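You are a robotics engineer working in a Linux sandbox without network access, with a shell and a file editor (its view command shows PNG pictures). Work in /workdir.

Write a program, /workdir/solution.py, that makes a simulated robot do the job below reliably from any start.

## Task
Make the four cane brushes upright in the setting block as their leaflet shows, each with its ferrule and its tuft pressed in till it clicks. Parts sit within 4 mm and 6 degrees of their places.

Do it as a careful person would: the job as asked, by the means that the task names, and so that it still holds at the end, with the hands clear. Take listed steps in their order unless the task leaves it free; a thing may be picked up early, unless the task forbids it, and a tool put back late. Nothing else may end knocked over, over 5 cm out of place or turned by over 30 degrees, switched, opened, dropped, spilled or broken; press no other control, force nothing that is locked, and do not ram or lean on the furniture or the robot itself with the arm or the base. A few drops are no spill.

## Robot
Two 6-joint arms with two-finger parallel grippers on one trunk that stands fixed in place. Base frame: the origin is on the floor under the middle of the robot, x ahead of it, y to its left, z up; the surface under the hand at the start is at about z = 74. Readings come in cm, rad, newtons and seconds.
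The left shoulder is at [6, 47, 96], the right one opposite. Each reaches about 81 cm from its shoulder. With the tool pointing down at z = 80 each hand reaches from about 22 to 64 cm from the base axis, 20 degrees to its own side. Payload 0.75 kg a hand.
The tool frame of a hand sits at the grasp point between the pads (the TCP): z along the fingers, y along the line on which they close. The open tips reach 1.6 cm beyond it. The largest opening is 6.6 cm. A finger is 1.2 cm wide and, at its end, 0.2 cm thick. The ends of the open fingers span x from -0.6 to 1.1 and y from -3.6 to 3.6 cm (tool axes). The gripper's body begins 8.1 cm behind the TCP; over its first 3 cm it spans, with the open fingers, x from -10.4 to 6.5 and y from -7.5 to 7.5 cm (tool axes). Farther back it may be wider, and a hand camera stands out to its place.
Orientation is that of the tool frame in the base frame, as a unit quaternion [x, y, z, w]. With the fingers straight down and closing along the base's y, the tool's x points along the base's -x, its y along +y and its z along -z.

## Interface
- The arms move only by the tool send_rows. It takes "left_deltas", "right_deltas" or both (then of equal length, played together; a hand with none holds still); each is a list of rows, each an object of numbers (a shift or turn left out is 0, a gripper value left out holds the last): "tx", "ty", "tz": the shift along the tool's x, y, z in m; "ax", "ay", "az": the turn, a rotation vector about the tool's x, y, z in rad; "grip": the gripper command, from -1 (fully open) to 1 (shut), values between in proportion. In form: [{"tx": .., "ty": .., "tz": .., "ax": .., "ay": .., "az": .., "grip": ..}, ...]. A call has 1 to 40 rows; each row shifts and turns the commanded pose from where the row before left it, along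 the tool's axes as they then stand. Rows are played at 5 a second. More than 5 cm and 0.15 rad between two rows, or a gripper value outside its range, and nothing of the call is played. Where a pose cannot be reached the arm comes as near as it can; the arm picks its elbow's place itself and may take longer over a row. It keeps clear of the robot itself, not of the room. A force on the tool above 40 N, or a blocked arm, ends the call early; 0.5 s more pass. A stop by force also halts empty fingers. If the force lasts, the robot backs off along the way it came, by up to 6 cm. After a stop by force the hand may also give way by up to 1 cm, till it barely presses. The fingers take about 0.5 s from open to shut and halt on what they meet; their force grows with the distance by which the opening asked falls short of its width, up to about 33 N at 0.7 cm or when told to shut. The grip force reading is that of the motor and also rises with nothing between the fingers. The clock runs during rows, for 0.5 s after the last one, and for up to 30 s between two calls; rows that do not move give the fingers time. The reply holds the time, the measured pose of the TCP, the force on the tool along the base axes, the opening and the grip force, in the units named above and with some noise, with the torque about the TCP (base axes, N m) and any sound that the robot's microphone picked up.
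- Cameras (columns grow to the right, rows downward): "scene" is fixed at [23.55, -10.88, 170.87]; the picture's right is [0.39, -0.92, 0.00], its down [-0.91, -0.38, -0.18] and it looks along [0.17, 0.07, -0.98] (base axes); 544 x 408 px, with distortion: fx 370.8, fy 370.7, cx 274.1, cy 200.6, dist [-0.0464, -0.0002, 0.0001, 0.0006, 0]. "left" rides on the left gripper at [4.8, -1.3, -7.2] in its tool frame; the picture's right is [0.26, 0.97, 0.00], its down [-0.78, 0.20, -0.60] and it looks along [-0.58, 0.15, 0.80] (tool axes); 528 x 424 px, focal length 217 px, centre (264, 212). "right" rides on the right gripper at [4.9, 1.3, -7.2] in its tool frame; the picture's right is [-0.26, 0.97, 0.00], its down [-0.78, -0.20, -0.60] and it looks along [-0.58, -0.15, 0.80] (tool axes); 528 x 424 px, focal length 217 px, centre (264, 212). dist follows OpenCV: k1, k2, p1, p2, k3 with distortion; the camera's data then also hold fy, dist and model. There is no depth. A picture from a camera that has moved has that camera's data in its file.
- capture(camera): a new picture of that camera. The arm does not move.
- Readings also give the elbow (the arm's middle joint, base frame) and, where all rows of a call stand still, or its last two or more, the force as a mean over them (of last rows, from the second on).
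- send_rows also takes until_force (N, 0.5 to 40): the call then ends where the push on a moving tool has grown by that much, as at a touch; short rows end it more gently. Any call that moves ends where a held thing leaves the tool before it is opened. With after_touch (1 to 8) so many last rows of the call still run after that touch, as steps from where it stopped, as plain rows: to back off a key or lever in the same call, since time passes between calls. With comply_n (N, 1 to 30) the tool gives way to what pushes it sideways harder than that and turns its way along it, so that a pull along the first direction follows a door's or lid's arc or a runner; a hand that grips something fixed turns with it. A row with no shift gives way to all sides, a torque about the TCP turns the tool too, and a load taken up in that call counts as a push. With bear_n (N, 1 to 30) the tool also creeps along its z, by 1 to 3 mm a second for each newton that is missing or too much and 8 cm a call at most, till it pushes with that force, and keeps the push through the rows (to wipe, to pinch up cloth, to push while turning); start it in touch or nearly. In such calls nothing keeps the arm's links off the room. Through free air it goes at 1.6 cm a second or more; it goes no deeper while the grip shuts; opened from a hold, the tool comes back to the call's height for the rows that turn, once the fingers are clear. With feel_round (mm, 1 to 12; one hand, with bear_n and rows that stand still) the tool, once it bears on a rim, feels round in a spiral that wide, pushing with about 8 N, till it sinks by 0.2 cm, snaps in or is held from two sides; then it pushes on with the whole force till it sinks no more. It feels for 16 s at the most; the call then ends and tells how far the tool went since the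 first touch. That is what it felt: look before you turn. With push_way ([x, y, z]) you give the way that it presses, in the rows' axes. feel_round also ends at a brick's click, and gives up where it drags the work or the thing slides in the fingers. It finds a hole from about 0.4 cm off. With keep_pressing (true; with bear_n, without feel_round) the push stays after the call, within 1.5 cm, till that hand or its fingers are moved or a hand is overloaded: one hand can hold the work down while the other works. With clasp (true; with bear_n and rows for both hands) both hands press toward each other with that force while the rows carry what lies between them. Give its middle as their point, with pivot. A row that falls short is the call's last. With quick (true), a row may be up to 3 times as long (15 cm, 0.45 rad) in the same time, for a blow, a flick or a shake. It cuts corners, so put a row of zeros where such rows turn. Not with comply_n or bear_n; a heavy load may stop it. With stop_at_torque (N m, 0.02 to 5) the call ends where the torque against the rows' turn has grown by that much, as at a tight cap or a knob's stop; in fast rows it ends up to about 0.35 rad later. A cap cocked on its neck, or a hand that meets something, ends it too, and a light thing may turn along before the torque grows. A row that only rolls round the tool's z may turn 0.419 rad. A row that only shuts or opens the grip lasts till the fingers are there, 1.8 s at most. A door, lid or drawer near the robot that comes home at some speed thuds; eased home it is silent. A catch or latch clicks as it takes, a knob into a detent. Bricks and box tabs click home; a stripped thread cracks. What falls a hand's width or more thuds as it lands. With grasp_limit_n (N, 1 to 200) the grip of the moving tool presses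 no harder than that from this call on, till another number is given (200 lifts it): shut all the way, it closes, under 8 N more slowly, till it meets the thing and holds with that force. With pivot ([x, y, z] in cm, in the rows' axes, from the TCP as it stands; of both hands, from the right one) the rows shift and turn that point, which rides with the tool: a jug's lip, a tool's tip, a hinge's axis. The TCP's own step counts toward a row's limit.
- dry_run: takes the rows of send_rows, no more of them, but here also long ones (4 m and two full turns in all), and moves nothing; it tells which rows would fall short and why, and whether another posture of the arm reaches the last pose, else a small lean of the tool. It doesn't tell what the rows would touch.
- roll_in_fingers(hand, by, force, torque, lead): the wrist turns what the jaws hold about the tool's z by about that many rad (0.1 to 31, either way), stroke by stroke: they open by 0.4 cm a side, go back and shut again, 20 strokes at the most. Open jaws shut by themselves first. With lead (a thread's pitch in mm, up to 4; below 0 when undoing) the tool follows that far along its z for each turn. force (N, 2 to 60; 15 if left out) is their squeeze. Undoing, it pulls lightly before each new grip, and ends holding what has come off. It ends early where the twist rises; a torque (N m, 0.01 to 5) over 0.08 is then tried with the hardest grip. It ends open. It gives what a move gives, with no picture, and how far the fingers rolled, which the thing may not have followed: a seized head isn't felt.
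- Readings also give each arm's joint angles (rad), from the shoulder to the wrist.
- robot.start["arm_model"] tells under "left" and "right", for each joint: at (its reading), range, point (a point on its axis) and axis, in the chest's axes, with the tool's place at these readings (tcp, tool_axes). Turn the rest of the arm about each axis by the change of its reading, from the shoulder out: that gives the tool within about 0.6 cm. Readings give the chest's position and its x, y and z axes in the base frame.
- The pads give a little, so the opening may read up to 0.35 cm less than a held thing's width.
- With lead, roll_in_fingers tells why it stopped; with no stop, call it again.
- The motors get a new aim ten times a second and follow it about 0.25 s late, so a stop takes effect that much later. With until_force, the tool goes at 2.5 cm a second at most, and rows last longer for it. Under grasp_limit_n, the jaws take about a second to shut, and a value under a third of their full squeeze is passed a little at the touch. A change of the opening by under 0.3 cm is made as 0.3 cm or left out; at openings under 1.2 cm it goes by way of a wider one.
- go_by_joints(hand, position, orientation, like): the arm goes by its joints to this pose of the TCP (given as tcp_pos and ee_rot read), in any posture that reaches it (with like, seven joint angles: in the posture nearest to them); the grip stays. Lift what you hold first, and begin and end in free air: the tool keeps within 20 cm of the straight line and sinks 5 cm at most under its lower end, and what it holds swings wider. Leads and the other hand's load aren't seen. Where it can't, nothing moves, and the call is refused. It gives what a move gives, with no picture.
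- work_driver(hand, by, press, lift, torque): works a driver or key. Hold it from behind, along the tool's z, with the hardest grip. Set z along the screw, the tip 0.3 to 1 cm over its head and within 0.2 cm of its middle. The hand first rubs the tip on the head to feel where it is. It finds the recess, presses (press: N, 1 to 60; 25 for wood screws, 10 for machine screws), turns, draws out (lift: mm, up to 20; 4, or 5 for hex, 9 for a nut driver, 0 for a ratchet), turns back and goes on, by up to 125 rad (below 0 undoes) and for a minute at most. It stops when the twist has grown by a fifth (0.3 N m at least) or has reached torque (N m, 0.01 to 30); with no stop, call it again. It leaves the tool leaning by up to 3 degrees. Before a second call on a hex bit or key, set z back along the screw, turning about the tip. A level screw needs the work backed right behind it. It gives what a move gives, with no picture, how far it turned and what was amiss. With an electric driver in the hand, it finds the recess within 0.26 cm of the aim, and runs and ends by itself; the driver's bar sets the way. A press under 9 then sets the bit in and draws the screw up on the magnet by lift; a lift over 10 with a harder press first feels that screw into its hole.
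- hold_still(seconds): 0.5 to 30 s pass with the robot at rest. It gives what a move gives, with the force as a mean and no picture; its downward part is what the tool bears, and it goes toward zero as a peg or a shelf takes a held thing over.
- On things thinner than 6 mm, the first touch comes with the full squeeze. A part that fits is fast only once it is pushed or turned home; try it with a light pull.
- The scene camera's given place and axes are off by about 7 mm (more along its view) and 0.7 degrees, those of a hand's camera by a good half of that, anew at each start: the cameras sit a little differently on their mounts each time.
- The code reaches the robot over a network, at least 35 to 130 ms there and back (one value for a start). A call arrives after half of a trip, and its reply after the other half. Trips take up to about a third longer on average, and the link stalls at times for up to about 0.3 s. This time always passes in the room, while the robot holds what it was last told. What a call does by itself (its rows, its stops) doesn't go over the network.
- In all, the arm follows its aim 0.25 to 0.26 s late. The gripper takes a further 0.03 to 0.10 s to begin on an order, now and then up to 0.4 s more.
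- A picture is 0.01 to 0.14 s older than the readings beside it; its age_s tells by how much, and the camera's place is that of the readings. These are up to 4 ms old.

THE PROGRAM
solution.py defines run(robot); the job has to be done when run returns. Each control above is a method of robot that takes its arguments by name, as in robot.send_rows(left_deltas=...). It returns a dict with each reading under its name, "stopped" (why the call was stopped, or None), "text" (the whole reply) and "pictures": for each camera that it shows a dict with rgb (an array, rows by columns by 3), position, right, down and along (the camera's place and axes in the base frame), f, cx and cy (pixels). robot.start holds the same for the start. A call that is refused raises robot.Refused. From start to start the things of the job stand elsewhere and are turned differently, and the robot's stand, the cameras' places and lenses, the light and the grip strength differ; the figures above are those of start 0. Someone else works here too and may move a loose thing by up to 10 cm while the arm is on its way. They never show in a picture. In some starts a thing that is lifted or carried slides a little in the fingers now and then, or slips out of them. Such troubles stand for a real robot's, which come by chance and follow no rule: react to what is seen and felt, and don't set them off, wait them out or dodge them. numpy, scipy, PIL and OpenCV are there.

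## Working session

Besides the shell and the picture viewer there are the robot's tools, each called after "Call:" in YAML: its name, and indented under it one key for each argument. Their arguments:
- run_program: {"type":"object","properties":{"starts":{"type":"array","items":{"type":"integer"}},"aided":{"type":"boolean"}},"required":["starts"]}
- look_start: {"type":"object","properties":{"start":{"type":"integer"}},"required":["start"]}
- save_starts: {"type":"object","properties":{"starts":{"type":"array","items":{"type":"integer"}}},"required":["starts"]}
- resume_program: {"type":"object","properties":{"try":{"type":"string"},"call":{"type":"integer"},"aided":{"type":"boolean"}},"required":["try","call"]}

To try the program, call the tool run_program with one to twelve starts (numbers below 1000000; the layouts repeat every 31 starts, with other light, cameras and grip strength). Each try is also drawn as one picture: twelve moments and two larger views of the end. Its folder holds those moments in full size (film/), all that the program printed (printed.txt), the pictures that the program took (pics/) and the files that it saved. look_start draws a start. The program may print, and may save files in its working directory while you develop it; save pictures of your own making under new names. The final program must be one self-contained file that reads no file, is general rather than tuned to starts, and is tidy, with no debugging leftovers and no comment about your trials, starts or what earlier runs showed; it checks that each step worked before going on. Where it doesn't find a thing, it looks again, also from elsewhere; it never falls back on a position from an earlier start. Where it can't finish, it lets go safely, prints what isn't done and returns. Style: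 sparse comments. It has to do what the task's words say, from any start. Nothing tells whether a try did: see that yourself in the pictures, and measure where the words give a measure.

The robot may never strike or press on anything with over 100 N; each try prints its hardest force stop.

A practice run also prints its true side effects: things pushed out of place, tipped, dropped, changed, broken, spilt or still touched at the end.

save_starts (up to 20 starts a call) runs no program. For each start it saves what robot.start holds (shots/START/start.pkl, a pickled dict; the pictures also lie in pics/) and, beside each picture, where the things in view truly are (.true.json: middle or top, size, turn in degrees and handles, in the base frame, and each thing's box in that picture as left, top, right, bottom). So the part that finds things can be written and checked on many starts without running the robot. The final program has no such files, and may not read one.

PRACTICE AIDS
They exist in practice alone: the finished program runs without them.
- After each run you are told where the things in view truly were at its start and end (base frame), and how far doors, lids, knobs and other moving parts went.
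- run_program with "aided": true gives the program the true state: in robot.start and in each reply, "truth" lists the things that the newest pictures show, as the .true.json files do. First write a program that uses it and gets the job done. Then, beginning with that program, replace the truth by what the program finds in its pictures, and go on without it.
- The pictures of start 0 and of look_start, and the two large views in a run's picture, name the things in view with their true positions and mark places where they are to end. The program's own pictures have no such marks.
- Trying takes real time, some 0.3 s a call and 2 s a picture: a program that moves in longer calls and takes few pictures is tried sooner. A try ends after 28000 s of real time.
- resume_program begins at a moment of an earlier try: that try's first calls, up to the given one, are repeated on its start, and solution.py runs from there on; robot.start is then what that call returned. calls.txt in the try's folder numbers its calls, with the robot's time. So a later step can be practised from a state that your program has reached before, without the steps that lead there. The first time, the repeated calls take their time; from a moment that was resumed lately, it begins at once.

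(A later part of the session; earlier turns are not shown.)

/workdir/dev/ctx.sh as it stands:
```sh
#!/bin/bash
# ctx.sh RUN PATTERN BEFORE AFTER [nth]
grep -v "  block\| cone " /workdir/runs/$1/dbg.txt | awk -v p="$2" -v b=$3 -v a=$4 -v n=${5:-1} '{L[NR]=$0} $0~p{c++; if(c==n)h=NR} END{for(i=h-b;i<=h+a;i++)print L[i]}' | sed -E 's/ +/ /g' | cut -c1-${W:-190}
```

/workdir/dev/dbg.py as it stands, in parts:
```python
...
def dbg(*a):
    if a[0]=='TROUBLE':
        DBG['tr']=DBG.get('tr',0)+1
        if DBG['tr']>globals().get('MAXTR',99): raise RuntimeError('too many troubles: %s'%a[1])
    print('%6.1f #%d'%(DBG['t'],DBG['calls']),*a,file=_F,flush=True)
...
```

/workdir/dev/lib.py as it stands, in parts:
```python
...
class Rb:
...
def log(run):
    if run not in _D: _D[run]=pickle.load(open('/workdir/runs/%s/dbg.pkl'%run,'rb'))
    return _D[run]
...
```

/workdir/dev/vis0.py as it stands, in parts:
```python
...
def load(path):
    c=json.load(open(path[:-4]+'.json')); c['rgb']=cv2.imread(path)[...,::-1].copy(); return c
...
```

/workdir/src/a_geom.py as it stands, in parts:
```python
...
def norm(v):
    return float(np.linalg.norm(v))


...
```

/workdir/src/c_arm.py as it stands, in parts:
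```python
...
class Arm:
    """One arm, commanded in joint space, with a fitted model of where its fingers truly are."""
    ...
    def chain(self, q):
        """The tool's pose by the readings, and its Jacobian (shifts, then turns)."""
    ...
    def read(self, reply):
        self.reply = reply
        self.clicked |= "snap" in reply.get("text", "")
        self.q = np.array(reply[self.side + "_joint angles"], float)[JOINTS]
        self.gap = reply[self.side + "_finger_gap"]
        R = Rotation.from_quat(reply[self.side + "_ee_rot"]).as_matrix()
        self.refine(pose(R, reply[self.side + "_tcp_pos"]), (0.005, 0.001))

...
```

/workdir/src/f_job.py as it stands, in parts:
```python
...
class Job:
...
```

```bash
cd /workdir && grep "find fixture" runs/032_start20/dbg.txt | cut -c1-200; sed -n 548,700p runs/032_start20/dbg.txt | grep -v "  block\|stops so far: [0-9], the hardest at [0-9]* N'\]" | sed -E 's/ +/ /g' | cut -c1-190 | sed -n 1,50p; cat dev/show.py; python3 dev/show.py 032_start20 804 822 837 855
```

```text
   3.2 #3 find fixture [0.75 0.76 0.76 0.75 0.75 0.75 0.75 0.75] 225.93334546469006 [61.47 -8.17 78.43] 0.1501238556149765
   3.2 #3 find fixture [0.86 0.87 0.92 0.93 0.87 0.92 0.87 0.87] 83.75132660021191 [ 73.44 -15.07  76.69] -3.9913120364131562
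1268.2 #799 examined coconut tuft [0.71 0.42 0.31 0.23 0.18] [ 45.8 -25.9 74.9]/[ 0.7 0.2 89.2] [ 45.88 -25.58 74.94]/[ 1.5 0.2 88.5] <[45.2, -25.4, 79.0] -124 0>
1268.2 #799 take right coconut tuft 2.2 (25, -34, array([ 0.68, 0.56, 1.82, -0.61, 0.75, 1.72]))
1280.5 #804 part coconut tuft sup 0.33 n 21 [0.45 1. ] [-0.3 -0.2 0. 1.4 -1. 0.4] [ 46.43 -26. 74.99]/[ 1.4 0.4 88.5] <[45.5, -25.6, 79.1] -121 7>
1285.1 #807 TEXT send_rows ['stops so far: 1, the hardest at 41 N', 'stopped in row 3 (right hand): the force on the tool passed its limit at 41 N (the readings are from after the stop); the
1285.1 #807 TROUBLE the right arm stopped in row 3 (right hand): the force on the tool passed its limit at 41 N (the readings are from after the stop); the commanded pose is now the measured
1299.8 #816 examined coconut tuft [0.67 0.32 0.31 0.26 0.26 0.22 0.16] [ 46.43 -26. 74.99]/[ 1.4 0.4 88.5] [ 46.09 -25.49 74.69]/[ 0.3 -0.7 89.2] <[45.2, -25.4, 79.0] -90 0>
1299.8 #816 take right coconut tuft 5.6 (65, -32, array([ 0.93, 0.78, 1.88, 1.73, -1.14, -0.5 ]))
1319.8 #822 part coconut tuft sup 0.29 n 16 [0.09 0.86] [ 0.3 -0.1 -0. -0.6 -0.1 -0.4] [ 45.86 -25.51 74.64]/[ 0.2 -0.9 89.1] <[45.2, -25.4, 79.0] -90 0>
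1319.8 #822 TROUBLE the coconut tuft is not where it was
1339.7 #831 examined coconut tuft [0.72 0.35 0.32 0.29 0.26] [ 46.09 -25.49 74.69]/[ 0.3 -0.7 89.2] [ 45.99 -25.52 74.98]/[ 0.9 0.1 89.1] <[45.2, -25.4, 79.0] -90 0>
1339.7 #831 take right coconut tuft 2.1 (25, -25, array([ 0.67, 0.53, 1.87, -0.64, 0.65, 1.62]))
1353.6 #837 part coconut tuft sup 0.23 n 15 [0.27 1. ] [-0.7 0.4 0. 0.6 -0.9 -0. ] [ 46.21 -25.92 74.98]/[ 1.1 0.5 88.8] <[45.4, -25.6, 79.1] -90 6>
1358.5 #840 TEXT send_rows ['stops so far: 2, the hardest at 41 N', 'stopped in row 7 (right hand): the force on the tool passed its limit at 41 N (the readings are from after the stop); the
1358.5 #840 TROUBLE the right arm stopped in row 7 (right hand): the force on the tool passed its limit at 41 N (the readings are from after the stop); the commanded pose is now the measured
1371.3 #849 examined coconut tuft [0.6 0.38 0.28 0.27 0.25 0.22] [ 46.21 -25.92 74.98]/[ 1.1 0.5 88.8] [ 45.97 -25.63 74.94]/[-0.3 0.2 89.7] <[45.1, -25.4, 79.0] -68 0>
1371.3 #849 take right coconut tuft 2.4 (25, -24, array([ 0.67, 0.52, 1.89, -0.69, 0.64, 1.67]))
1385.7 #855 part coconut tuft sup 0.23 n 14 [0.36 1. ] [ 0.3 1. -0. 1.5 -0.8 0.6] [ 46.56 -25.93 75.02]/[ 0.3 0.1 89.7] <[45.5, -25.6, 79.1] -66 6>
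1391.0 #858 TEXT send_rows ['stops so far: 3, the hardest at 41 N', 'stopped in row 8 (right hand): the force on the tool passed its limit at 40 N (the readings are from after the stop); the
1391.0 #858 TROUBLE the right arm stopped in row 8 (right hand): the force on the tool passed its limit at 40 N (the readings are from after the stop); the commanded pose is now the measured
1405.3 #867 examined coconut tuft [0.66 0.37 0.31 0.22 0.22 0.31 0.16] [ 46.56 -25.93 75.02]/[ 0.3 0.1 89.7] [ 45.88 -25.41 74.94]/[ 0.3 -0.2 89.7] <[45.1, -25.3, 79.0] -45 0>
1405.3 #867 take right coconut tuft 2.3 (25, -24, array([ 0.67, 0.53, 1.88, -0.67, 0.64, 1.65]))
1419.2 #873 part coconut tuft sup 0.36 n 23 [0.29 1. ] [-0.1 0.5 0. 0.8 -0.8 -0. ] [ 46.18 -25.75 74.94]/[ 0.6 -0.1 89.4] <[45.3, -25.4, 79.1] -44 4>
1424.1 #876 TEXT send_rows ['stops so far: 4, the hardest at 41 N', 'stopped in row 7 (right hand): the force on the tool passed its limit at 40 N (the readings are from after the stop); the
1424.1 #876 TROUBLE the right arm stopped in row 7 (right hand): the force on the tool passed its limit at 40 N (the readings are from after the stop); the commanded pose is now the measured
1438.5 #885 examined coconut tuft [0.77 0.33 0.32 0.25 0.23 0.17] [ 46.18 -25.75 74.94]/[ 0.6 -0.1 89.4] [ 45.88 -25.28 75.02]/[ 0.4 -1.1 88.8] <[45.1, -25.3, 79.0] -23 0>
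1438.5 #885 take right coconut tuft 2.2 (25, -22, array([ 0.67, 0.52, 1.89, -0.65, 0.63, 1.64]))
1453.1 #891 part coconut tuft sup 0.30 n 19 [0.28 1. ] [-2.1 0.7 0. 0.7 -0.5 -0.2] [ 46.15 -25.51 74.99]/[ 0.8 0.1 89.2] <[45.4, -25.4, 79.1] -23 5>
1458.1 #894 TEXT send_rows ['stops so far: 5, the hardest at 42 N', 'stopped in row 6 (right hand): the force on the tool passed its limit at 42 N (the readings are from after the stop); the
1458.1 #894 TROUBLE the right arm stopped in row 6 (right hand): the force on the tool passed its limit at 42 N (the readings are from after the stop); the commanded pose is now the measured
1470.7 #903 examined coconut tuft [0.7 0.35 0.31 0.23 0.23 0.22 0.21] [ 46.15 -25.51 74.99]/[ 0.8 0.1 89.2] [ 45.93 -25.38 75.14]/[ 0.9 0.5 89. ] <[45.1, -25.3, 79.0] 1 0>
1470.7 #903 take right coconut tuft 1.8 (25, -18, array([ 0.66, 0.51, 1.91, -0.66, 0.59, 1.5 ]))
1484.9 #909 part coconut tuft sup 0.44 n 29 [0.33 1. ] [ 1. -0.8 -0. -0.5 0. -0.2] [ 45.73 -25.34 75.11]/[ 0.4 -0.1 89.6] <[45.1, -25.3, 79.0] 1 0>
1489.7 #913 part coconut tuft sup 0.38 n 50 [0.28 1. ] [ 1.1 -0.5 -0. -0.1 -0.4 -2.2] [ 45.91 -25.51 74.81]/[ 0.6 -0.1 89.4] <[45.1, -25.3, 79.0] 2 0>
1489.7 #913 cone 2.2 miss [-0.1 0.26 0.19] rot [ 0.9 -1.1 0.2] [ 1. 6. 8. -3. -2. 6.] [0.16 0.05 1. ]
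1491.4 #914 cone 1.2 miss [-0.17 0.09 0.11] rot [ 0.8 -1.1 0.2] [ 2. 11. 5. -4. -3. 7.] 
1492.5 #916 part coconut tuft sup 0.38 n 74 [0.32 1. ] [ 0.7 -1. 0. -0.1 -0.4 -2.8] [ 45.92 -25.51 74.73]/[ 0.3 0.1 89.7] <[45.1, -25.3, 79.0] 2 0>
1492.5 #916 cone 0.5 miss [-0.06 0.15 0.09] rot [ 1.1 -0.8 0.3] [ 2. 11. 6. -5. -3. 9.] 
1494.1 #917 cone 0 miss [-0.06 0.14 -0.04] rot [ 1.1 -0.9 0.3] [ 2. 9. 7. -4. -1. 8.] 
1495.4 #918 gap 1.52 [-0.09 0.02 2.46]
1498.4 #920 held coconut tuft 0 0.50 [0.33 0.61] [ 1.38 -0.06 3.27] s 2.47 [ 46.27 -25.12 79.92]/[-0.6 -0.3 89.4] <[45.4, -25.0, 84.4] 0 2>
1498.4 #920 place 0.8857091940620486 35.60419829778641 [ 0.48 0.74 1.08 0.08 0.88 -0.08]
import sys,pickle,cv2,numpy as np,argparse
a=argparse.ArgumentParser(); a.add_argument('run'); a.add_argument('ids',nargs='*',type=int); a.add_argument('-s',type=float,default=1); a.add_argument('-c',type=int,default=3); a.add_argument('-k',default=None); a.add_argument('-n',action='store_true'); a.add_argument('-g',type=float,default=0.8)
a=a.parse_args(); d='/workdir/runs/'+a.run; D=pickle.load(open(d+'/dbg.pkl','rb')); ims=[]
print(list(D['views'])) if not a.ids else None
for i in a.ids or list(D['views'])[:12]:
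    im=cv2.imread(d+'/v%04d.png'%i); im=(255*(im/255.)**a.g).astype(np.uint8); s=a.s
    im=cv2.resize(im,None,fx=s,fy=s,interpolation=cv2.INTER_CUBIC if s>1 else cv2.INTER_AREA)
    for f in {f.get('k',j):f for j,f in enumerate(D['fits']) if f['id']==i}.values():
        if f['id']==i and not a.n:
            for u,w in zip(f['uv'],f['w']):
                if np.abs(u).max()<2000: cv2.circle(im,tuple(((u+.5)*s-.5).round().astype(int)),1 if s>1.2 else 0,(0,255,0) if w>.4 else (0,0,255),-1)
    if D['views'].get(i,{}).get('side','scene')!='scene': im=im[::-1,::-1].copy()
    if a.k: k=[int(int(x)*s) for x in a.k.split(',')]; im=im[k[1]:k[3],k[0]:k[2]].copy()
    cv2.putText(im,str(i),(3,14),0,0.5,(0,255,255),1); ims.append(im)
h=max(i.shape[0] for i in ims); w=max(i.shape[1] for i in ims); c=min(a.c,len(ims)); M=np.zeros((-(-len(ims)//c)*h,c*w,3),np.uint8)
for k,im in enumerate(ims): M[k//c*h:k//c*h+im.shape[0],k%c*w:k%c*w+im.shape[1]]=im
cv2.imwrite('/workdir/v/m.png',M)
```

```bash
cd /workdir && python3 dev/show.py 032_start20 804 822 855 909 913 916 -g 0.6
```

```text
(no output)
```

View /workdir/v/m.png

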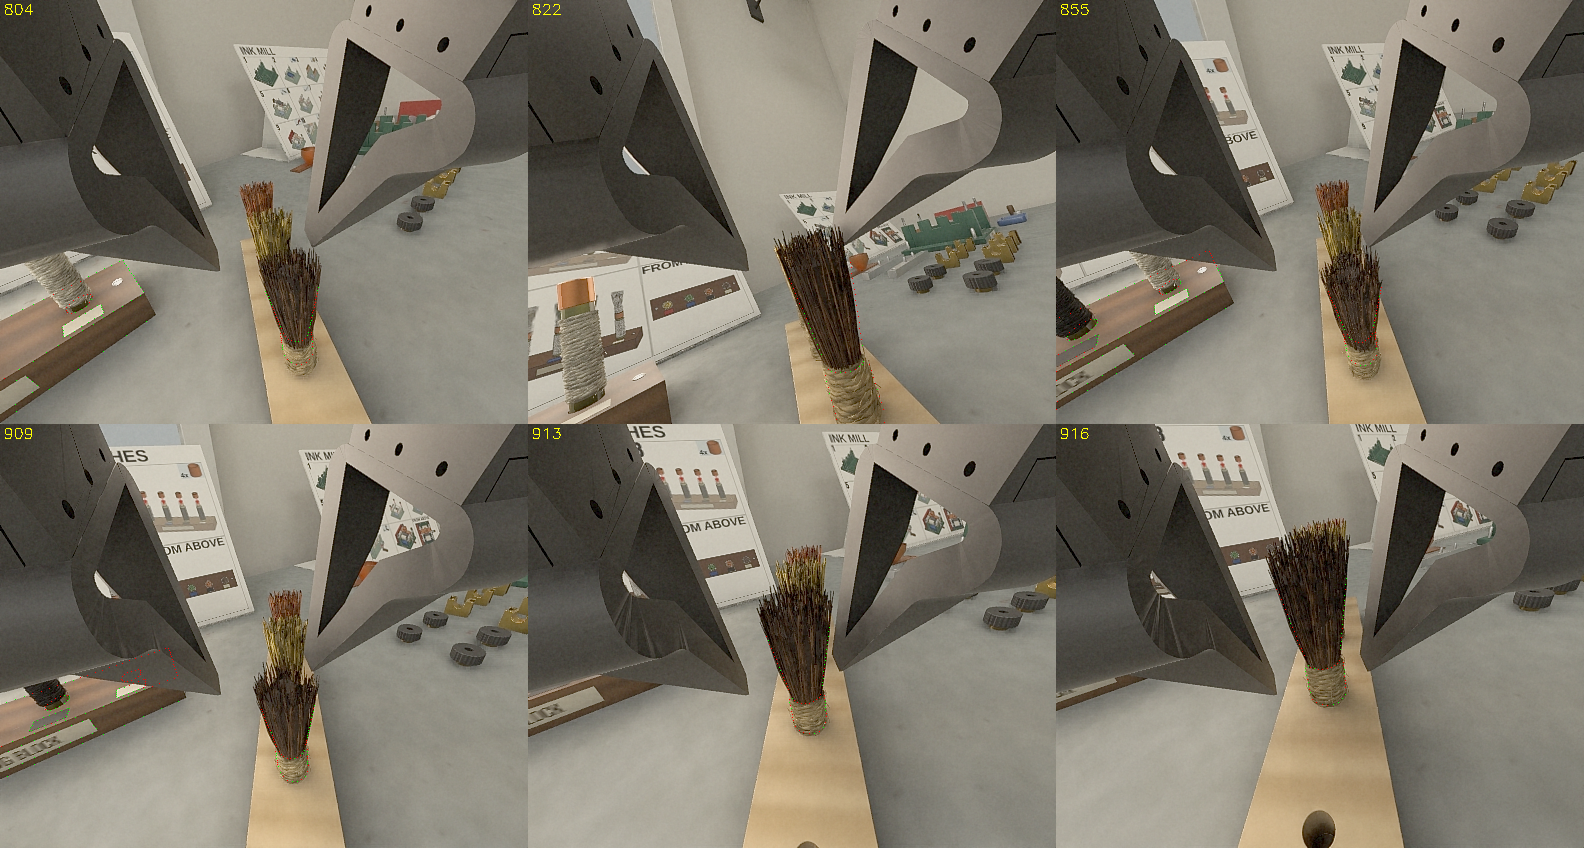

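```bash
cd /workdir && grep "find fixture" runs/032_start29/dbg.txt | head -1| cut -c1-200; W=200 dev/ctx.sh 032_start29 "===== cane blue" 0 24; echo; W=230 dev/ctx.sh 032_start29 "fell short" 5 4;  echo; W=230 dev/ctx.sh 032_start12 "fell short" 5 4; echo; W=200 dev/ctx.sh 032_start15 "TROUBLE no hand" 4 24
```

```text
   3.3 #3 find fixture [0.8  0.8  0.8  0.8  0.81 0.8  0.8  0.81] 240.4647406829236 [59.28 -7.67 76.38] -0.46188345425899013
 243.1 #132 ===== cane blue
 259.4 #140 examined blue cane [0.84] [44.02 19.51 75.63]/[ -0.9 -88.5 -1.2] [44.06 19.51 75.37]/[ -1.5 -87.8 1.7] <[45.2, 14.0, 75.6] 180 90>
 259.4 #140 take left blue cane 0.7 (90, -44, array([ 0.68, 0.77, 1.39, -0.02, 0.96, -0.88]))
 269.7 #144 part blue cane sup 0.62 n 69 [0.71 1. ] [ 1.2 -0. 0.4 -0. 0.1 -0.6] [43.94 19.56 75.37]/[ -0.6 -88.9 1. ] <[45.2, 14.0, 75.6] 180 90>
 274.2 #148 part blue cane sup 0.59 n 131 [0.67 1. ] [ 1.8 -0. 0.4 0. 0.2 -0.4] [43.94 19.58 75.43]/[ -0.5 -89.2 0.7] <[45.2, 14.0, 75.6] 180 90>
 277.7 #151 part blue cane sup 0.57 n 191 [0.63 1. ] [ 2.3 -0. 0.4 -0. 0.2 -0.3] [43.95 19.58 75.5 ]/[ -0.6 -89.3 0.3] <[45.2, 14.0, 75.6] 180 90>
 281.2 #153 gap 1.75 [ 0. -0.04 3.71]
 284.1 #155 held blue cane 0 0.67 [0.65 0.94] [ 4. -0.03 0.9 ] s 3.58 [43.74 19.6 79.67]/[ 0.4 -89.6 -0.1] <[45.0, 14.1, 79.7] -180 90>
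 295.9 #160 held blue cane 0 0.04 [0.14 0.97] [4.15 0.01 0.9 ] s 3.73 [42.48 2.36 83.7 ]/[-0.4 0.2 89.6] <[44.7, -0.2, 88.3] -90 51>
 295.9 #160 handover 0.47165589152602044 40
 304.4 #165 part blue cane sup 0.18 n 10 [0.47 0.53] [-0.3 -0.4 0. -0.4 -2.4 -1.3] [42.37 1.11 83.05]/[-1. 0.8 88.7] <[44.8, -0.3, 88.4] -90 51>
 309.6 #169 part blue cane sup 0.08 n 13 [0.09 1. ] [-0.6 -0.8 0. 0.2 -2.1 -2.1] [42.74 1.16 82.66]/[-1.7 1.3 87.8] <[44.8, -0.3, 88.4] -90 51>
 313.4 #172 part blue cane sup 0.07 n 22 [0.09 1. ] [ 0.5 -0.6 0. 1.9 -0.9 -1.2] [43.57 1.99 83.11]/[-1.5 -0.6 88.4] <[44.8, -0.5, 88.2] -93 57>
 323.5 #178 part blue cane sup 0.06 n 20 [0.06 1. ] [ 0.7 0.8 0. 1.6 -2. -0.3] [43.13 1.51 83.53]/[ 1. -1. 88.6] <[44.9, -0.6, 87.9] -98 64>
 323.5 #178 TROUBLE the blue cane is not where it was
 338.8 #187 held blue cane 0 0.02 [0.12 0.97] [4.12 0. 0.93] s 3.70 [42.42 2.14 83.95]/[-0.5 0.1 89.5] <[44.8, -0.6, 88.0] -99 65>
 338.8 #187 handover 0.47455519952995723 40
 347.0 #192 part blue cane sup 0.15 n 9 [0.31 0.56] [-1.4 -0.8 -0. -0.2 -2.4 -1.3] [42.48 0.64 83.31]/[-1.9 2.5 86.9] <[44.8, -0.7, 88.1] -99 65>
 352.1 #196 part blue cane sup 0.06 n 10 [0.03 1. ] [-1.2 -0.3 -0. -0.2 -2.7 -1.2] [42.38 0.57 83.33]/[-1. 2.1 87.6] <[44.8, -0.8, 88.1] -99 65>
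 352.1 #196 TROUBLE the blue cane is not where it was
 367.6 #205 held blue cane 0 0.03 [0.08 0.97] [4.11 0.01 0.9 ] s 3.69 [42.43 2.46 83.9 ]/[-0.3 -0.3 89.6] <[44.8, -0.4, 88.0] -99 65>
 367.6 #205 handover 0.47665022875912977 40
 375.8 #210 part blue cane sup 0.13 n 8 [0.34 0.56] [-0.2 -0.3 -0. 0.1 -2.4 -1.3] [42.54 1.22 83.25]/[-0.9 0.1 89.1] <[44.9, -0.4, 88.1] -99 65>
 380.9 #214 part blue cane sup 0.08 n 14 [0.04 1. ] [-0.7 0.1 -0. -0. -2.5 -2.1] [42.39 1.06 82.86]/[-0.2 1. 89. ] <[44.9, -0.5, 88.1] -99 65>
 380.9 #214 TROUBLE the blue cane is not where it was

1555.5 #947 INSPECT tuft 0.79 sup 0.57 [-0.01 -0.01 -0.03] 0.2 <[60.7, 1.0, 87.7] -3 0>
1555.5 #947 ===== tuft black
1567.0 #953 examined pine tuft [0.84 0.39 0.36 0.2 0.17 0.14] [ 58.14 -30.1 74.92]/[ 1. 0.4 88.9] [ 57.74 -30.47 74.84]/[ 0.3 -0.4 89.5] <[59.4, -30.9, 79.0] -54 0>
1567.0 #953 take right pine tuft 3.8 (55, -16, array([ 0.5 , 0.74, 1.76, 1.37, -0.62, -0.82]))
1579.6 #956 TEXT send_rows ["right hand out of reach, approached as far as the arm can: row 22 (row 22: the arm can't take that pose from this posture; short by 0.6 cm and 0.052 rad)"]
1579.6 #956 TROUBLE the right arm fell short
1594.9 #966 examined pine tuft [0.84 0.39 0.38 0.16 0.16 0.16 0.15] [ 57.74 -30.47 74.84]/[ 0.3 -0.4 89.5] [ 57.79 -30.47 74.79]/[-0.1 -0.5 89.5] <[59.4, -30.9, 79.0] -54 0>
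1594.9 #966 take right pine tuft 4.4 (60, -24, array([ 0.56, 0.81, 1.69, 1.45, -0.8 , -0.77]))
1612.9 #972 part pine tuft sup 0.42 n 27 [0.54 1. ] [-1.5 1. -0. 0.1 -0.2 -0.1] [ 57.81 -30.6 74.78]/[ 0.4 0.3 89.4] <[59.4, -30.9, 79.0] -54 0>
1616.9 #976 part pine tuft sup 0.52 n 68 [0.58 1. ] [-1.5 0.2 -0. -0.1 -0.2 -0.2] [ 57.74 -30.57 74.77]/[-0. 0.3 89.7] <[59.4, -30.9, 79.0] -54 0>

1062.0 #639 press 6 [ 0.14 0.13 -1.88] [-2.2, -3.4, 10.4] [-0.1 0.1 -0.3]
1063.5 #640 press 9 [ 0.18 0.15 -1.91] [-3.7, -3.6, 15.8] [ 0. -0. -0.4]
1064.8 #641 press 12 [ 0.2 0.21 -1.92] [-0.2, -0.7, 18.0] [ 0. -0. -0.4]
1064.8 #642 PRESSED False 1.92 <[60.8, -16.8, 83.9] -97 1> <[60.8, -16.9, 79.7] -83 1>
1077.1 #649 TEXT send_rows ["right hand out of reach, approached as far as the arm can: row 19 (row 19: the arm can't take that pose from this posture; short by 1.6 cm and 0.07 rad)"]
1077.1 #649 TROUBLE the right arm fell short
1095.3 #658 INSPECT ferrule 0.68 sup 0.49 [ 0.09 0.05 -0.06] 0.4 <[60.8, -17.0, 83.9] -97 0>
1095.3 #658 ===== tuft blue
1111.9 #664 examined iris tuft [0.72 0.4 0.4 0.25 0.23] [ 45.55 -29.78 74.89]/[-0.5 -0.4 89.3] [ 45.48 -29.73 74.95]/[ 1.5 0.3 88.5] <[44.7, -29.6, 79.0] -77 0>
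1111.9 #664 take right iris tuft 2.3 (55, 8, array([ 0.65, 0.5 , 2.42, 0.52, -0.78, -0.15]))

1074.3 #673 examined ferrule [0.77] [ 52.87 -18.61 74.17]/[-0.6 0.7 89.1] [ 51.89 -18.92 75.04]/[66.3 23.7 0.2] <[54.0, -18.9, 74.9] -56 0>
1074.3 #673 take right ferrule inf False
1074.3 #673 take left ferrule inf False
1074.3 #673 take right ferrule inf False
1074.3 #673 TROUBLE no hand gets at the ferrule
1092.3 #682 examined ferrule [0.64] [ 51.89 -18.92 75.04]/[66.3 23.7 0.2] [ 53.27 -17.75 74.81]/[-30.1 -59.8 0.3] <[54.0, -18.9, 74.9] -56 0>
1092.3 #682 take right ferrule inf False
1092.3 #682 take left ferrule inf False
1092.3 #682 take right ferrule inf False
1092.3 #682 TROUBLE no hand gets at the ferrule
1110.0 #691 examined ferrule [0.69] [ 53.27 -17.75 74.81]/[-30.1 -59.8 0.3] [ 53.06 -18.56 74.08]/[-1.2 0.9 88.6] <[54.0, -18.9, 74.9] -56 0>
1110.0 #691 take right ferrule 5.1 (50, -40, array([ 0.84, 1. , 1.25, -1.06, 1.1 , 2.19]))
1120.6 #696 part ferrule sup 0.00 n 0 [0. 1.] [ 0. -0. 0. -0. -0. 0.] [ 53.06 -18.56 74.08]/[-1.2 0.9 88.6] <[49.3, -12.1, 74.9] -67 0>
1120.6 #696 TROUBLE the ferrule is not where it was
1135.0 #705 examined ferrule [0.71] [ 53.06 -18.56 74.08]/[-1.2 0.9 88.6] [ 48.13 -11.38 73.8 ]/[-0.1 -1.1 88.9] <[49.3, -12.1, 74.9] -67 0>
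1135.0 #705 take right ferrule 4.9 (55, 9, array([ 0.92, 0.79, 1.79, 1.18, -0.68, -0.54]))
1144.6 #709 part ferrule sup 0.74 n 33 [0.66 1. ] [-0.6 -0.1 -0. 0.1 -0.9 1.1] [ 48.16 -11.74 73.96]/[-0.1 -0.7 89.3] <[49.3, -12.1, 74.9] -67 0>
1149.1 #713 part ferrule sup 0.65 n 60 [0.5 1. ] [-0.4 -0.1 -0. -0.1 -0.9 1.5] [ 48.08 -11.75 74.03]/[-0.1 -0.9 89.1] <[49.3, -12.1, 74.9] -67 0>
1152.1 #716 part ferrule sup 0.61 n 83 [0.75 1. ] [-0.8 -0.7 -0. 0.2 -0.9 0.8] [ 48.24 -11.75 73.92]/[-0.4 -0.6 89.3] <[49.3, -12.1, 74.9] -67 0>
1155.0 #718 gap 1.74 [-0.08 -0.01 1.27]
1157.3 #720 held ferrule 2 0.65 [0.68 0.89] [ 1.46 -0.06 1.82] s 1.32 [ 47.98 -11.86 78.27]/[-0.3 0.3 89.6] <[49.1, -12.2, 79.2] -67 0>
1157.3 #720 place 2.831607042299007 -16.167263235598746 [ 0.76 0.76 1.34 1.93 -0.9 -1.26]
1166.6 #726 held ferrule 1 0.57 [0.43 0.89] [ 1.45 -0.03 1.81] s 1.31 [ 58.26 -19.06 89.98]/[-14.3 -27.7 58.2] <[59.3, -19.7, 90.8] -114 32>
1166.6 #726 socket 0.35 [ 0.44 -0.13 0.05] ERR own [-0.46 0.07 -0.1 ]
1170.9 #730 held ferrule 0 0.59 [0.44 0.89] [ 1.44 -0.03 1.81] s 1.31 [ 59.46 -18.17 87.52]/[-14.7 -28. 57.7] <[60.4, -18.8, 88.3] -114 32>
1170.9 #730 socket 0.60 [ 0.03 0.01 -0.05] ERR own [ 0.04 -0.09 0.04]
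1174.4 #733 held ferrule 0 0.63 [0.47 0.89] [ 1.45 -0.02 1.81] s 1.31 [ 59.15 -17.43 85.63]/[-14.8 -28.3 57.5] <[60.1, -18.1, 86.4] -114 33>
1174.4 #733 socket 0.46 [ 0.05 0. -0.04] ERR own [ 0.01 -0.05 0.02]
1189.9 #743 ENTRY ferrule 32 [0. 0. 0.] 1,1,12/11 1,-5,2/13 7,0,0/12 -14,9,-7/3 10,14,4/5 6,-8,11/15 -8,-6,-6/3 D 0.96 2.5 <[60.7, -16.8, 84.8] -92 1> <[60.7, -16.9, 79.7] -87 1>
```

```bash
cd /workdir && python3 - <<'E'
import pickle,numpy as np
np.set_printoptions(precision=2,suppress=True,linewidth=200)
D=pickle.load(open('runs/032_start29/dbg.pkl','rb'))
for i in range(153,161):
    n,k,r=D['log'][i]
    t=[t for t in (r.get('truth') or []) if 'blue' in t['name']]
    print(i+1,n,len(k.get('left_deltas',[])),r.get('left_tcp_pos'),r.get('left_ft_force'),r.get('left_finger_gap'),r.get('left_joint angles'),[(x['centre'],x['tilt']) for x in t])
D=pickle.load(open('runs/032_start15/dbg.pkl','rb'))
print([i for i in D['views'] if 660<i<706])
for run,c in (('032_start29',956),('032_start12',649)):
    D=pickle.load(open('runs/%s/dbg.pkl'%run,'rb'))
    for m in D['moves']:
        if m['n']==c: print(m['q0'],m['c0'],'\n',m['cs'],'\n',m['q'],D['log'][c-1][2]['right_joint angles'],len(D['log'][c-1][1]['right_deltas']))
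print(np.array(D['start']['arm_model']['right']['range']))
E
python3 dev/show.py 032_start29 155 160 165 -g 0.6; cp v/m.png v/m1.png;  python3 dev/show.py 032_start15 670 673 679 682 688 691 -g 0.6 -n
```

```text
154 send_rows 11 [45.08, 15.48, 80.66] [-0.2, 0.8, -6.9] 1.75 [0.689, 0.7, 0.0, 1.377, -0.033, 1.061, -0.838] [([45.0, 14.1, 79.7], 90)]
155 capture 0 None None None None [([45.0, 14.1, 79.7], 90)]
156 send_rows 2 [44.66, 15.8, 84.2] [-1.8, 0.5, -5.2] 1.89 [0.689, 0.63, 0.0, 1.374, -0.03, 1.14, -0.84] [([44.6, 15.0, 81.0], 139)]
157 send_rows 36 [42.95, 2.78, 91.55] [2.4, -2.1, 2.8] 1.75 [0.742, 0.621, 0.0, 1.943, -0.464, -1.033, 0.264] [([44.4, 0.1, 92.6], 51)]
158 send_rows 2 [43.27, 2.43, 87.29] [-5.9, 6.2, 4.7] 1.75 [0.744, 0.749, 0.0, 1.895, -0.44, -1.098, 0.229] [([44.7, -0.2, 88.3], 52)]
159 send_rows 1 [43.28, 2.39, 87.31] [-5.8, 5.3, 6.1] 1.75 [0.744, 0.75, 0.0, 1.894, -0.44, -1.1, 0.229] [([44.7, -0.2, 88.3], 51)]
160 capture 0 None None None None [([44.7, -0.2, 88.3], 51)]
161 send_rows 0 [43.3, 2.37, 87.34] [-4.6, 6.0, 5.4] 1.75 [0.744, 0.75, 0.0, 1.892, -0.44, -1.1, 0.229] [([44.8, -0.2, 88.3], 51)]
[664, 667, 670, 673, 679, 682, 688, 691, 696, 702, 705]
[ 0.11  0.24  1.18  0.32  1.36 -0.77] [ 0.1   0.22  1.15  0.33  1.36 -0.77] 
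 [[ 0.12  0.24  1.19  0.41  1.29 -0.82]
 [ 0.14  0.22  1.22  0.57  1.16 -0.91]
 [ 0.16  0.22  1.25  0.72  1.04 -1.  ]
 [ 0.19  0.21  1.28  0.88  0.91 -1.08]
 [ 0.21  0.21  1.32  1.03  0.78 -1.17]
 [ 0.24  0.21  1.35  1.19  0.66 -1.25]
 [ 0.26  0.2   1.38  1.34  0.53 -1.34]
 [ 0.29  0.2   1.41  1.5   0.4  -1.42]
 [ 0.31  0.2   1.45  1.58  0.27 -1.47]
 [ 0.34  0.2   1.48  1.58  0.15 -1.47]
 [ 0.36  0.19  1.51  1.59  0.02 -1.47]
 [ 0.38  0.19  1.54  1.59 -0.11 -1.47]
 [ 0.41  0.19  1.58  1.59 -0.23 -1.47]
 [ 0.43  0.19  1.61  1.67 -0.36 -1.52]
 [ 0.46  0.19  1.64  1.83 -0.49 -1.6 ]
 [ 0.48  0.19  1.67  1.98 -0.61 -1.69]
 [ 0.51  0.19  1.71  2.14 -0.74 -1.77]] 
 [ 0.36  0.22  1.52  1.43 -0.   -1.32] [0.361, 0.22, 0.0, 1.524, 1.428, -0.002, -1.316] 33
[ 0.79  0.65  1.28  2.26 -1.06 -1.65] [ 0.8   0.61  1.28  2.26 -1.05 -1.64] 
 [[ 0.78  0.61  1.29  2.14 -1.01 -1.58]
 [ 0.75  0.6   1.32  1.92 -0.92 -1.47]
 [ 0.73  0.58  1.34  1.7  -0.82 -1.35]
 [ 0.7   0.57  1.37  1.48 -0.72 -1.24]
 [ 0.68  0.55  1.39  1.26 -0.62 -1.12]
 [ 0.65  0.54  1.42  1.04 -0.53 -1.01]
 [ 0.63  0.52  1.44  0.81 -0.43 -0.89]
 [ 0.6   0.51  1.46  0.59 -0.33 -0.77]
 [ 0.58  0.49  1.49  0.59 -0.23 -0.77]
 [ 0.55  0.48  1.51  0.58 -0.14 -0.77]
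 [ 0.53  0.47  1.54  0.58 -0.04 -0.77]
 [ 0.5   0.45  1.56  0.57  0.06 -0.77]
 [ 0.48  0.44  1.59  0.57  0.15 -0.76]
 [ 0.45  0.43  1.61  0.57  0.25 -0.76]
 [ 0.43  0.42  1.64  0.45  0.35 -0.7 ]] 
 [ 0.53  0.5   1.54  0.74 -0.02 -0.93] [0.529, 0.503, 0.0, 1.539, 0.742, -0.017, -0.93] 23
[[-3.05  3.05]
 [-1.82  1.22]
 [ 0.    0.  ]
 [ 0.03  3.11]
 [-3.05  3.05]
 [-1.83  2.2 ]
 [-3.05  3.05]]
```

View /workdir/v/m1.png

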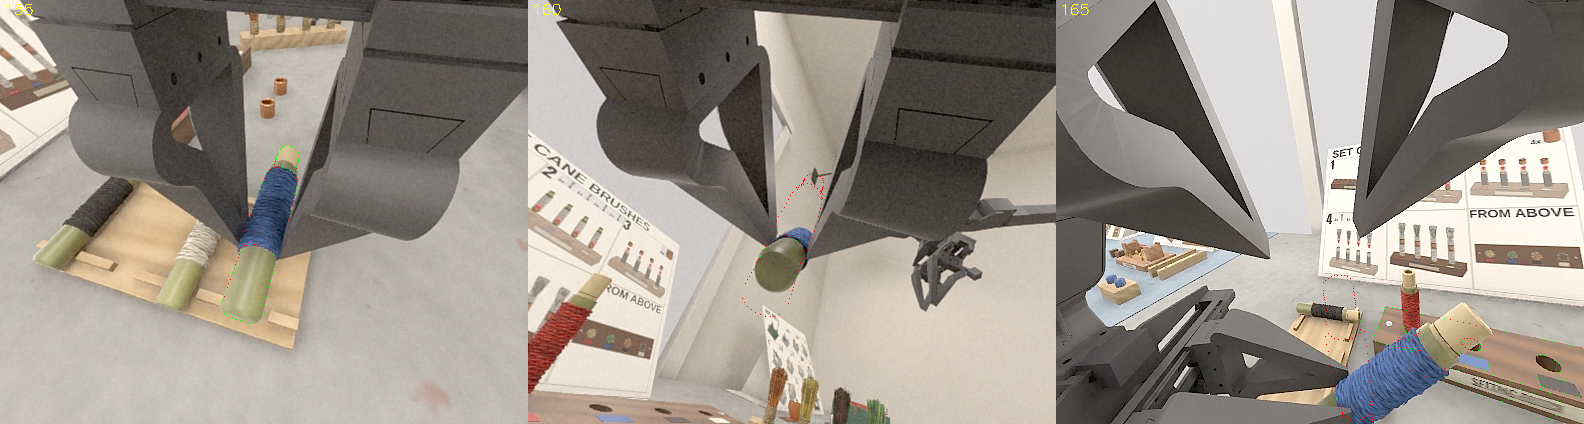

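View /workdir/v/m.png

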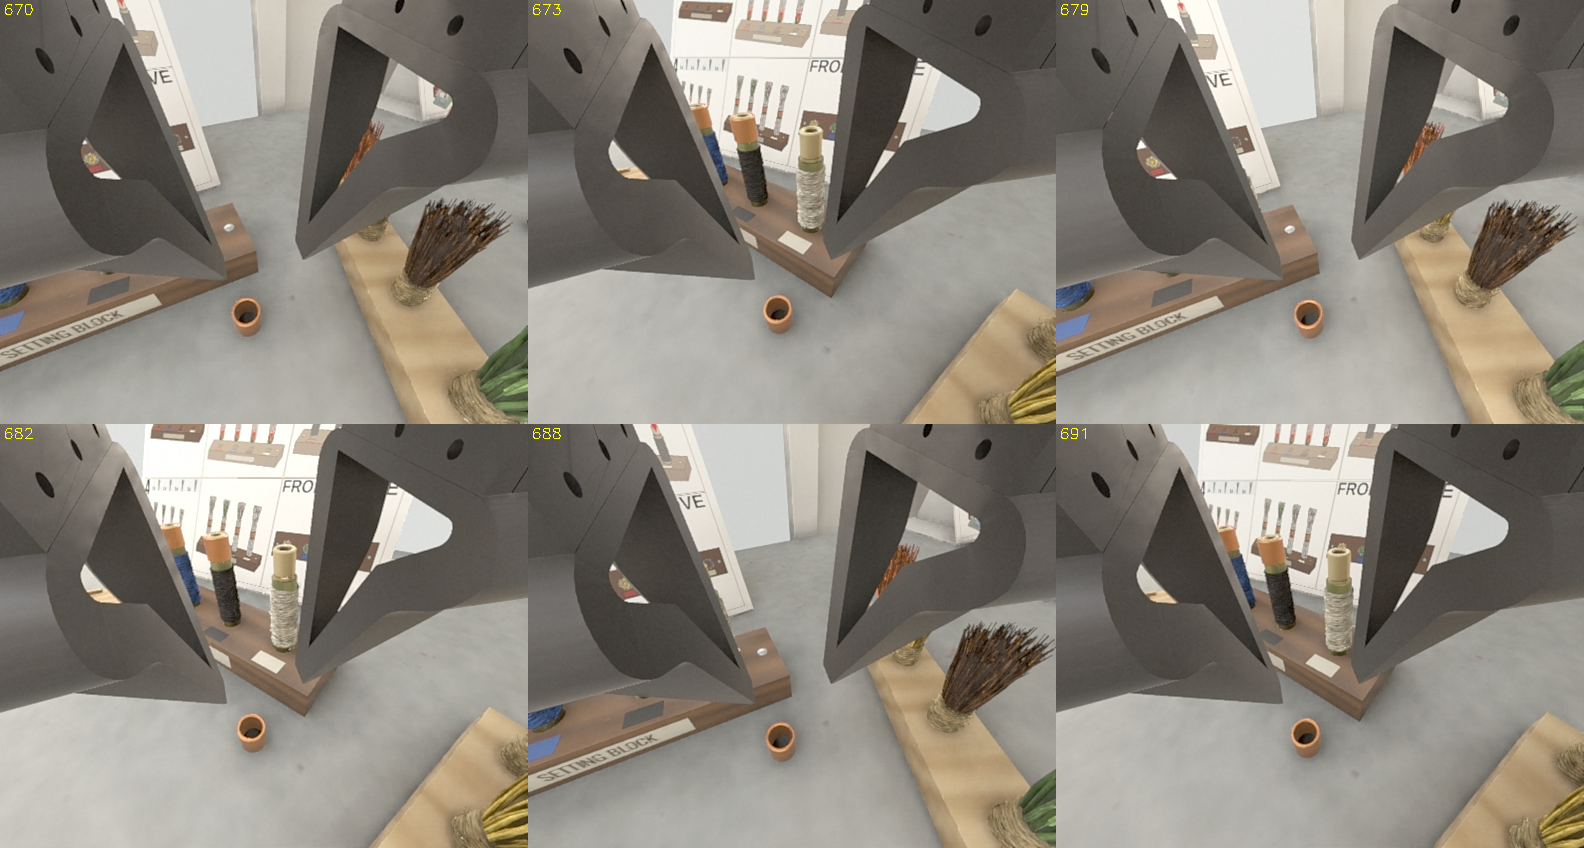

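```bash
cd /workdir && cat dev/lib.py dev/heldchk.py; grep -h "  held .* 7 0\." runs/03[0-2]_start*/dbg.txt | sed -E 's/ +/ /g' | cut -c1-170; grep -h "  held" runs/032_start*/dbg.txt | awk '{k=($4=="ferrule")?$4:$5; s=($4=="ferrule")?$6:$7; print k,int(s*20)/20}' | sort | uniq -c | awk '{printf "%s %s:%s  ",$2,$3,$1}'
```

```text
import pickle,numpy as np,glob,json,time
exec(''.join(open(f).read() for f in sorted(glob.glob('/workdir/src/*.py'))))
np.set_printoptions(precision=2,suppress=True,linewidth=220)
def dbg(*a): print(*a)
class Rb:
    def __init__(s,n=1): s.start=pickle.load(open('/workdir/shots/%d/start.pkl'%n,'rb'))
_D={}
def log(run):
    if run not in _D: _D[run]=pickle.load(open('/workdir/runs/%s/dbg.pkl'%run,'rb'))
    return _D[run]
def logged(run,i):
    v=log(run)['views'][i]; V=View(dict(v['pic'],rgb=cv2.imread('/workdir/runs/%s/v%04d.png'%(run,i))[...,::-1]),v['T'].copy(),v['grey']); V.id=i; V.info=v
    V.tool=v['T']@inv(v['mount']); V.hide_fingers(V.tool,v['gap']); return V
def fmt(T): return '%s/%s'%(T[:3,3],np.degrees(np.arcsin(T[:2,2])).round(1))
def draw(V,items,s=3,c=None,w=70,h=90):
    im=np.clip(255*(V.image[...,::-1]/255)**.8,0,255).astype(np.uint8); im=cv2.resize(im,None,fx=s,fy=s,interpolation=cv2.INTER_CUBIC)
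    for uv,ws in items:
        for u,k in zip(uv,ws):
            if np.abs(u).max()<2000: cv2.circle(im,tuple(((u+.5)*s-.5).round().astype(int)),1,(0,255,0) if k>.4 else (0,0,255),-1)
    if c is not None:
        u=(V.project(c)*s).astype(int); im=np.pad(im,((h*s,h*s),(w*s,w*s),(0,0)))[u[1]:u[1]+2*h*s,u[0]:u[0]+2*w*s]
    im=im[::-1,::-1].copy(); cv2.putText(im,str(V.id),(3,14),0,0.5,(0,255,255),1); return im
def montage(ims,c):
    while len(ims)%c: ims.append(ims[0]*0)
    cv2.imwrite('/workdir/v/m.png',np.vstack([np.hstack(ims[i:i+c]) for i in range(0,len(ims),c)]))
import sys,re
exec(open('dev/lib.py').read()); cv2.setNumThreads(1)
def dbg(*a): pass
def near(*a): return ''
run=sys.argv[1]; D=log(run); last=None
class A: pass
for l in open('runs/%s/dbg.txt'%run):
    if ' gap ' in l: last=None
    m=re.search(r'#(\d+)   held (\w+ )?(cane|ferrule|tuft) (\d) .*?\] \[(.*?)\]',l)
    if not m: continue
    i=int(m[1]); V=logged(run,i); fs=[f for f in D['fits'] if f['id']==i and f['k'][0]=='Turned']
    if not fs: continue
    tool=fs[0]['VT']@inv(V.info['mount']); V.T=fs[0]['VT']
    if last is None or last.side!=V.info['side']:
        a=last=A(); a.side=V.info['side']; a.taken=inv(tool)@fs[0]['guess']; a.part=Part({s.name:s for s in SHAPES}[m[3]],(m[2] or '').strip(),None); a.mount=V.info['mount']; a.gap=1.7; H=[]; O=[]; t0=a.taken[:3,3]; ax=unit(a.taken[:3,2]*[1,0,1]); M=np.array([-ax,np.cross([0,1,0],ax)]); print()
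        print(a.part,a.side,t0,end=': ')
    a.T=tool; J=A(); J.left=a if a.side=='left' else None; Job.measure_held(J,a,V); H.append(a.held[:3,3])
    print('%d,%d'%(*(100*M@(H[-1]-t0)),)+('/%d'%np.degrees(np.arcsin(M[1]@a.held[:3,2]))).replace('/0',''),end=' ')
1395.0 #846 held flax tuft 7 0.50 [0.45 0.89] [ 2.25 -0. 1.84] s 2.01 [61.59 0.93 84.5 ]/[ 5.1 2. 84.5] <[60.6, 1.1, 88.3] -124 1>
 117.3 #56 held red cane 7 0.55 [0.51 0.92] [3.75 0.03 0.85] s 3.33 [50.87 16.6 79.49]/[ 20.1 -69.9 0.2] <[51.9, 12.2, 79.7] -163 91>
 247.3 #139 held blue cane 7 0.58 [0.47 0.92] [ 3.94 -0.04 0.54] s 3.52 [42.15 13.95 79.79]/[ 19.8 -70.1 -0.8] <[43.2, 9.3, 79.6] -161 90>
1003.4 #610 held iris tuft 7 0.53 [0.59 0.76] [ 3.4 -0.02 1.5 ] s 2.98 [58.19 -5.37 87.48]/[14.5 0.2 75.5] <[60.0, -5.2, 91.7] -120 4>
1344.7 #831 held iris tuft 7 0.48 [0.55 0.76] [2.11 0.11 0.16] s 1.88 [57.85 13.71 79.17]/[ 8.7 -81. 2. ] <[60.3, 10.4, 79.4] 13 90>
 850.9 #512 held ferrule 7 0.60 [0.3 0.94] [ 1.71 -0.02 1.57] s 1.41 [46.95 -4.7 78.13]/[ 5.7 2.4 83.8] <[48.3, -5.0, 79.0] -68 1>
1402.1 #877 held flax tuft 7 0.56 [0.49 0.92] [ 2.02 -0.09 2.26] s 2.04 [60.6 1.56 84.51]/[-11.1 -1.9 78.7] <[60.6, 1.0, 88.4] -25 0>
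cane 0:3  cane 0.35:3  cane 0.4:5  cane 0.45:34  cane 0.5:56  cane 0.55:46  cane 0.6:38  cane 0.65:22  cane 0.7:2  ferrule 0.4:2  ferrule 0.45:7  ferrule 0.5:10  ferrule 0.55:24  ferrule 0.6:31  ferrule 0.65:12  ferrule 0.7:10  ferrule 0.75:12  ferrule 0.8:12  ferrule 0.85:9  ferrule 0.9:6  ferrule 0.95:2  ferrule 1:1  tuft 0.15:2  tuft 0.2:2  tuft 0.25:7  tuft 0.3:11  tuft 0.35:6  tuft 0.4:11  tuft 0.45:9  tuft 0.5:30  tuft 0.55:38  tuft 0.6:39  tuft 0.65:10  tuft 0.7:6  
```

```bash
cd /workdir && cat > dev/sing.py <<'E'
exec(open('dev/lib.py').read())
out=[]
for run in sorted(glob.glob('runs/03[12]_start*')):
    run=run.split('/')[1]; D=log(run); R=Rb(); R.start=D['start']; arms={s:Arm(R,s) for s in ('left','right')}
    for m in D['moves']:
        cs=m['cs']
        if not len(cs) or cs[:,4].min()*cs[:,4].max()>0: continue
        a=arms[m['side']]; last=m['c0']; qs=[]
        for sp in (1.0,0.7):
            last=m['c0']; qs=[]
            for c in cs:
                J=a.chain((last+c)/2)[1]@(c-last); parts=max(norm(J[:3])/3,norm(J[3:])/0.11,np.abs(c-last).max()/0.12)/sp
                qs+=[last+(c-last)*s for s in np.linspace(0,1,int(parts)+2)[1:]]; last=c
            n=len(D['log'][m['n']-1][1].get(m['side']+'_deltas',[]))
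            if n==(len(qs)-1)%40+1: break
        qs=np.array(qs); i=np.argmin(np.abs(qs[:,4])); bad='out of reach' in D['log'][m['n']-1][2].get('text','')
        out.append((abs(qs[i,4]),bad,run,m['n'],i+1,qs[i].round(2),np.abs(m['q']-m['c']).max().round(2),(qs[min(i+1,len(qs)-1)]-qs[i]).round(3)))
out.sort(key=lambda o:o[0]); print(len(out))
for k,o in enumerate(out):
    if k<14 or o[1]: print(k,'%.4f'%o[0],*o[1:])
E
python3 dev/sing.py
```

```text
195
0 0.0001 False 032_start49 657 8 [ 0.71  0.56  1.41  0.48  0.   -0.45] 0.01 [ 0.01  0.01  0.    0.   -0.06 -0.  ]
1 0.0002 False 032_start12 407 18 [0.91 0.76 1.39 0.15 0.   0.16] 0.02 [-0.01  0.02 -0.06 -0.    0.07  0.  ]
2 0.0002 False 032_start59 349 21 [ 0.8   0.61  1.65 -0.1  -0.   -0.21] 0.03 [ 0.   -0.    0.02 -0.   -0.06  0.  ]
3 0.0007 False 032_start12 455 11 [ 0.95  0.8   1.32  0.98  0.   -1.02] 0.01 [ 0.01  0.    0.01  0.   -0.07 -0.  ]
4 0.0008 False 032_start20 1120 28 [ 0.59  0.34  1.51  0.7   0.   -0.65] 0.02 [-0.02 -0.02  0.04 -0.    0.08  0.  ]
5 0.0012 False 032_start12 893 11 [ 0.43  0.48  1.52  1.51  0.   -1.83] 0.01 [ 0.02  0.   -0.02  0.   -0.05 -0.  ]
6 0.0012 False 032_start52 167 19 [ 0.64  0.55  1.65  0.82  0.   -0.95] 0.03 [-0.01 -0.01 -0.05  0.    0.12 -0.  ]
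7 0.0013 False 031_start21 89 21 [ 0.62  0.59  1.58  0.66  0.   -0.81] 0.04 [-0.   -0.   -0.03  0.    0.06 -0.  ]
8 0.0014 False 032_start56 927 12 [ 0.94  0.71  1.19  0.63 -0.   -0.33] 0.04 [ 0.   -0.   -0.02 -0.    0.06  0.  ]
9 0.0015 False 032_start29 500 11 [ 0.93  0.66  1.59  1.01  0.   -1.01] 0.01 [ 0.02  0.01  0.01  0.   -0.06  0.  ]
10 0.0021 False 032_start52 566 20 [ 0.6   0.61  1.28  0.71  0.   -0.71] 0.04 [-0.02 -0.01  0.03 -0.    0.09  0.  ]
11 0.0022 False 032_start12 233 13 [ 0.58  0.72  1.53  0.04  0.   -0.43] 0.01 [ 0.01  0.    0.03 -0.   -0.08  0.  ]
12 0.0024 False 032_start12 588 23 [ 0.62  0.56  1.37  0.42 -0.   -0.52] 0.05 [-0.02 -0.02  0.03 -0.    0.09  0.  ]
13 0.0025 False 032_start12 517 10 [ 0.87  0.7   1.54  0.84  0.   -0.95] 0.01 [ 0.02  0.    0.01  0.   -0.06 -0.  ]
96 0.0202 True 032_start29 956 21 [ 0.36  0.19  1.51  1.59  0.02 -1.47] 0.0 [ 0.01 -0.    0.02  0.   -0.06 -0.  ]
175 0.0405 True 032_start12 649 18 [ 0.53  0.47  1.54  0.58 -0.04 -0.77] 0.0 [-0.03 -0.01  0.02 -0.    0.1   0.  ]
```

```bash
cd /workdir && grep "find fixture\|examined black cane" runs/032_start49/dbg.txt | cut -c1-200 | head -5; cat > dev/reach.py <<'E'
import sys
exec(open('dev/lib.py').read())
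R=Rb(); R.start=log('032_start49')['start']; J=Job(R); room=J.room; a=J.left
print(a.links,a.pivots[1],a.stretched,a.limits)
for t in R.start['truth']: print(t['name'],t['centre'],t.get('size'),t['yaw'],t['tilt']) if 'cane' in t['name'] or 'leaf' in t['name'] or 'rest' in t['name'] or 'block' in t['name'] else None
E
python3 dev/reach.py; ls runs/032_start49/film | head -20
```

```text
   3.1 #3 find fixture [0.74 0.74 0.74 0.74 0.23 0.74 0.74 0.2 ] 221.6585829802632 [58.79 -8.31 76.75] -0.13831984809216089
   3.1 #3 find fixture [0.91 0.91 0.91 0.91 0.91 0.28 0.37 0.9 ] 73.90793872041363 [ 68.5  -15.42  74.9 ] -10.65564262357508
 370.0 #212   examined black cane [0.71] [62.39 20.49 75.52]/[  6.  -84.    0.2] [62.44 20.52 75.4 ]/[  3.9 -85.9   1.5] <[64.8, 15.8, 75.5] -176 90>
 385.5 #221   examined black cane [0.7] [62.44 20.52 75.4 ]/[  3.9 -85.9   1.5] [62.73 20.42 75.23]/[  2.5 -86.9   1.8] <[64.8, 15.8, 75.5] -176 90>
 400.9 #230   examined black cane [0.67] [62.73 20.42 75.23]/[  2.5 -86.9   1.8] [62.44 20.62 75.47]/[  3.7 -86.2   0.3] <[64.8, 15.8, 75.5] -176 90>
(30.582638865866365, 29.993947722832353, 19.97485669535579) [ 6.01 47.   95.99] 0.19614168826374 [[-3.05  3.05]
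 [-1.82  1.22]
 [ 0.03  3.11]
 [-3.05  3.05]
 [-1.83  2.2 ]
 [-3.05  3.05]]
red-bound cane [60.2, 15.6, 75.5] [1.9, 1.9, 10.2] -176.0 90
blue-bound cane [51.0, 15.1, 75.5] [1.9, 1.9, 10.2] -176.0 90
black-bound cane [64.8, 15.8, 75.5] [1.9, 1.9, 10.2] -176.0 90
white-bound cane [55.6, 15.4, 75.5] [1.9, 1.9, 10.2] -176.0 90
iris leaf tuft [42.6, -28.1, 79.0] [2.8, 2.8, 8.5] -112.0 0
cane rest [57.7, 15.5, 74.6] [10.0, 19.0, 1.2] -87.0 0
00_0s.png
01_46s.png
02_131s.png
03_185s.png
04_292s.png
05_407s.png
06_627s.png
07_870s.png
08_1071s.png
09_1251s.png
10_1550s.png
11_1742s.png
```

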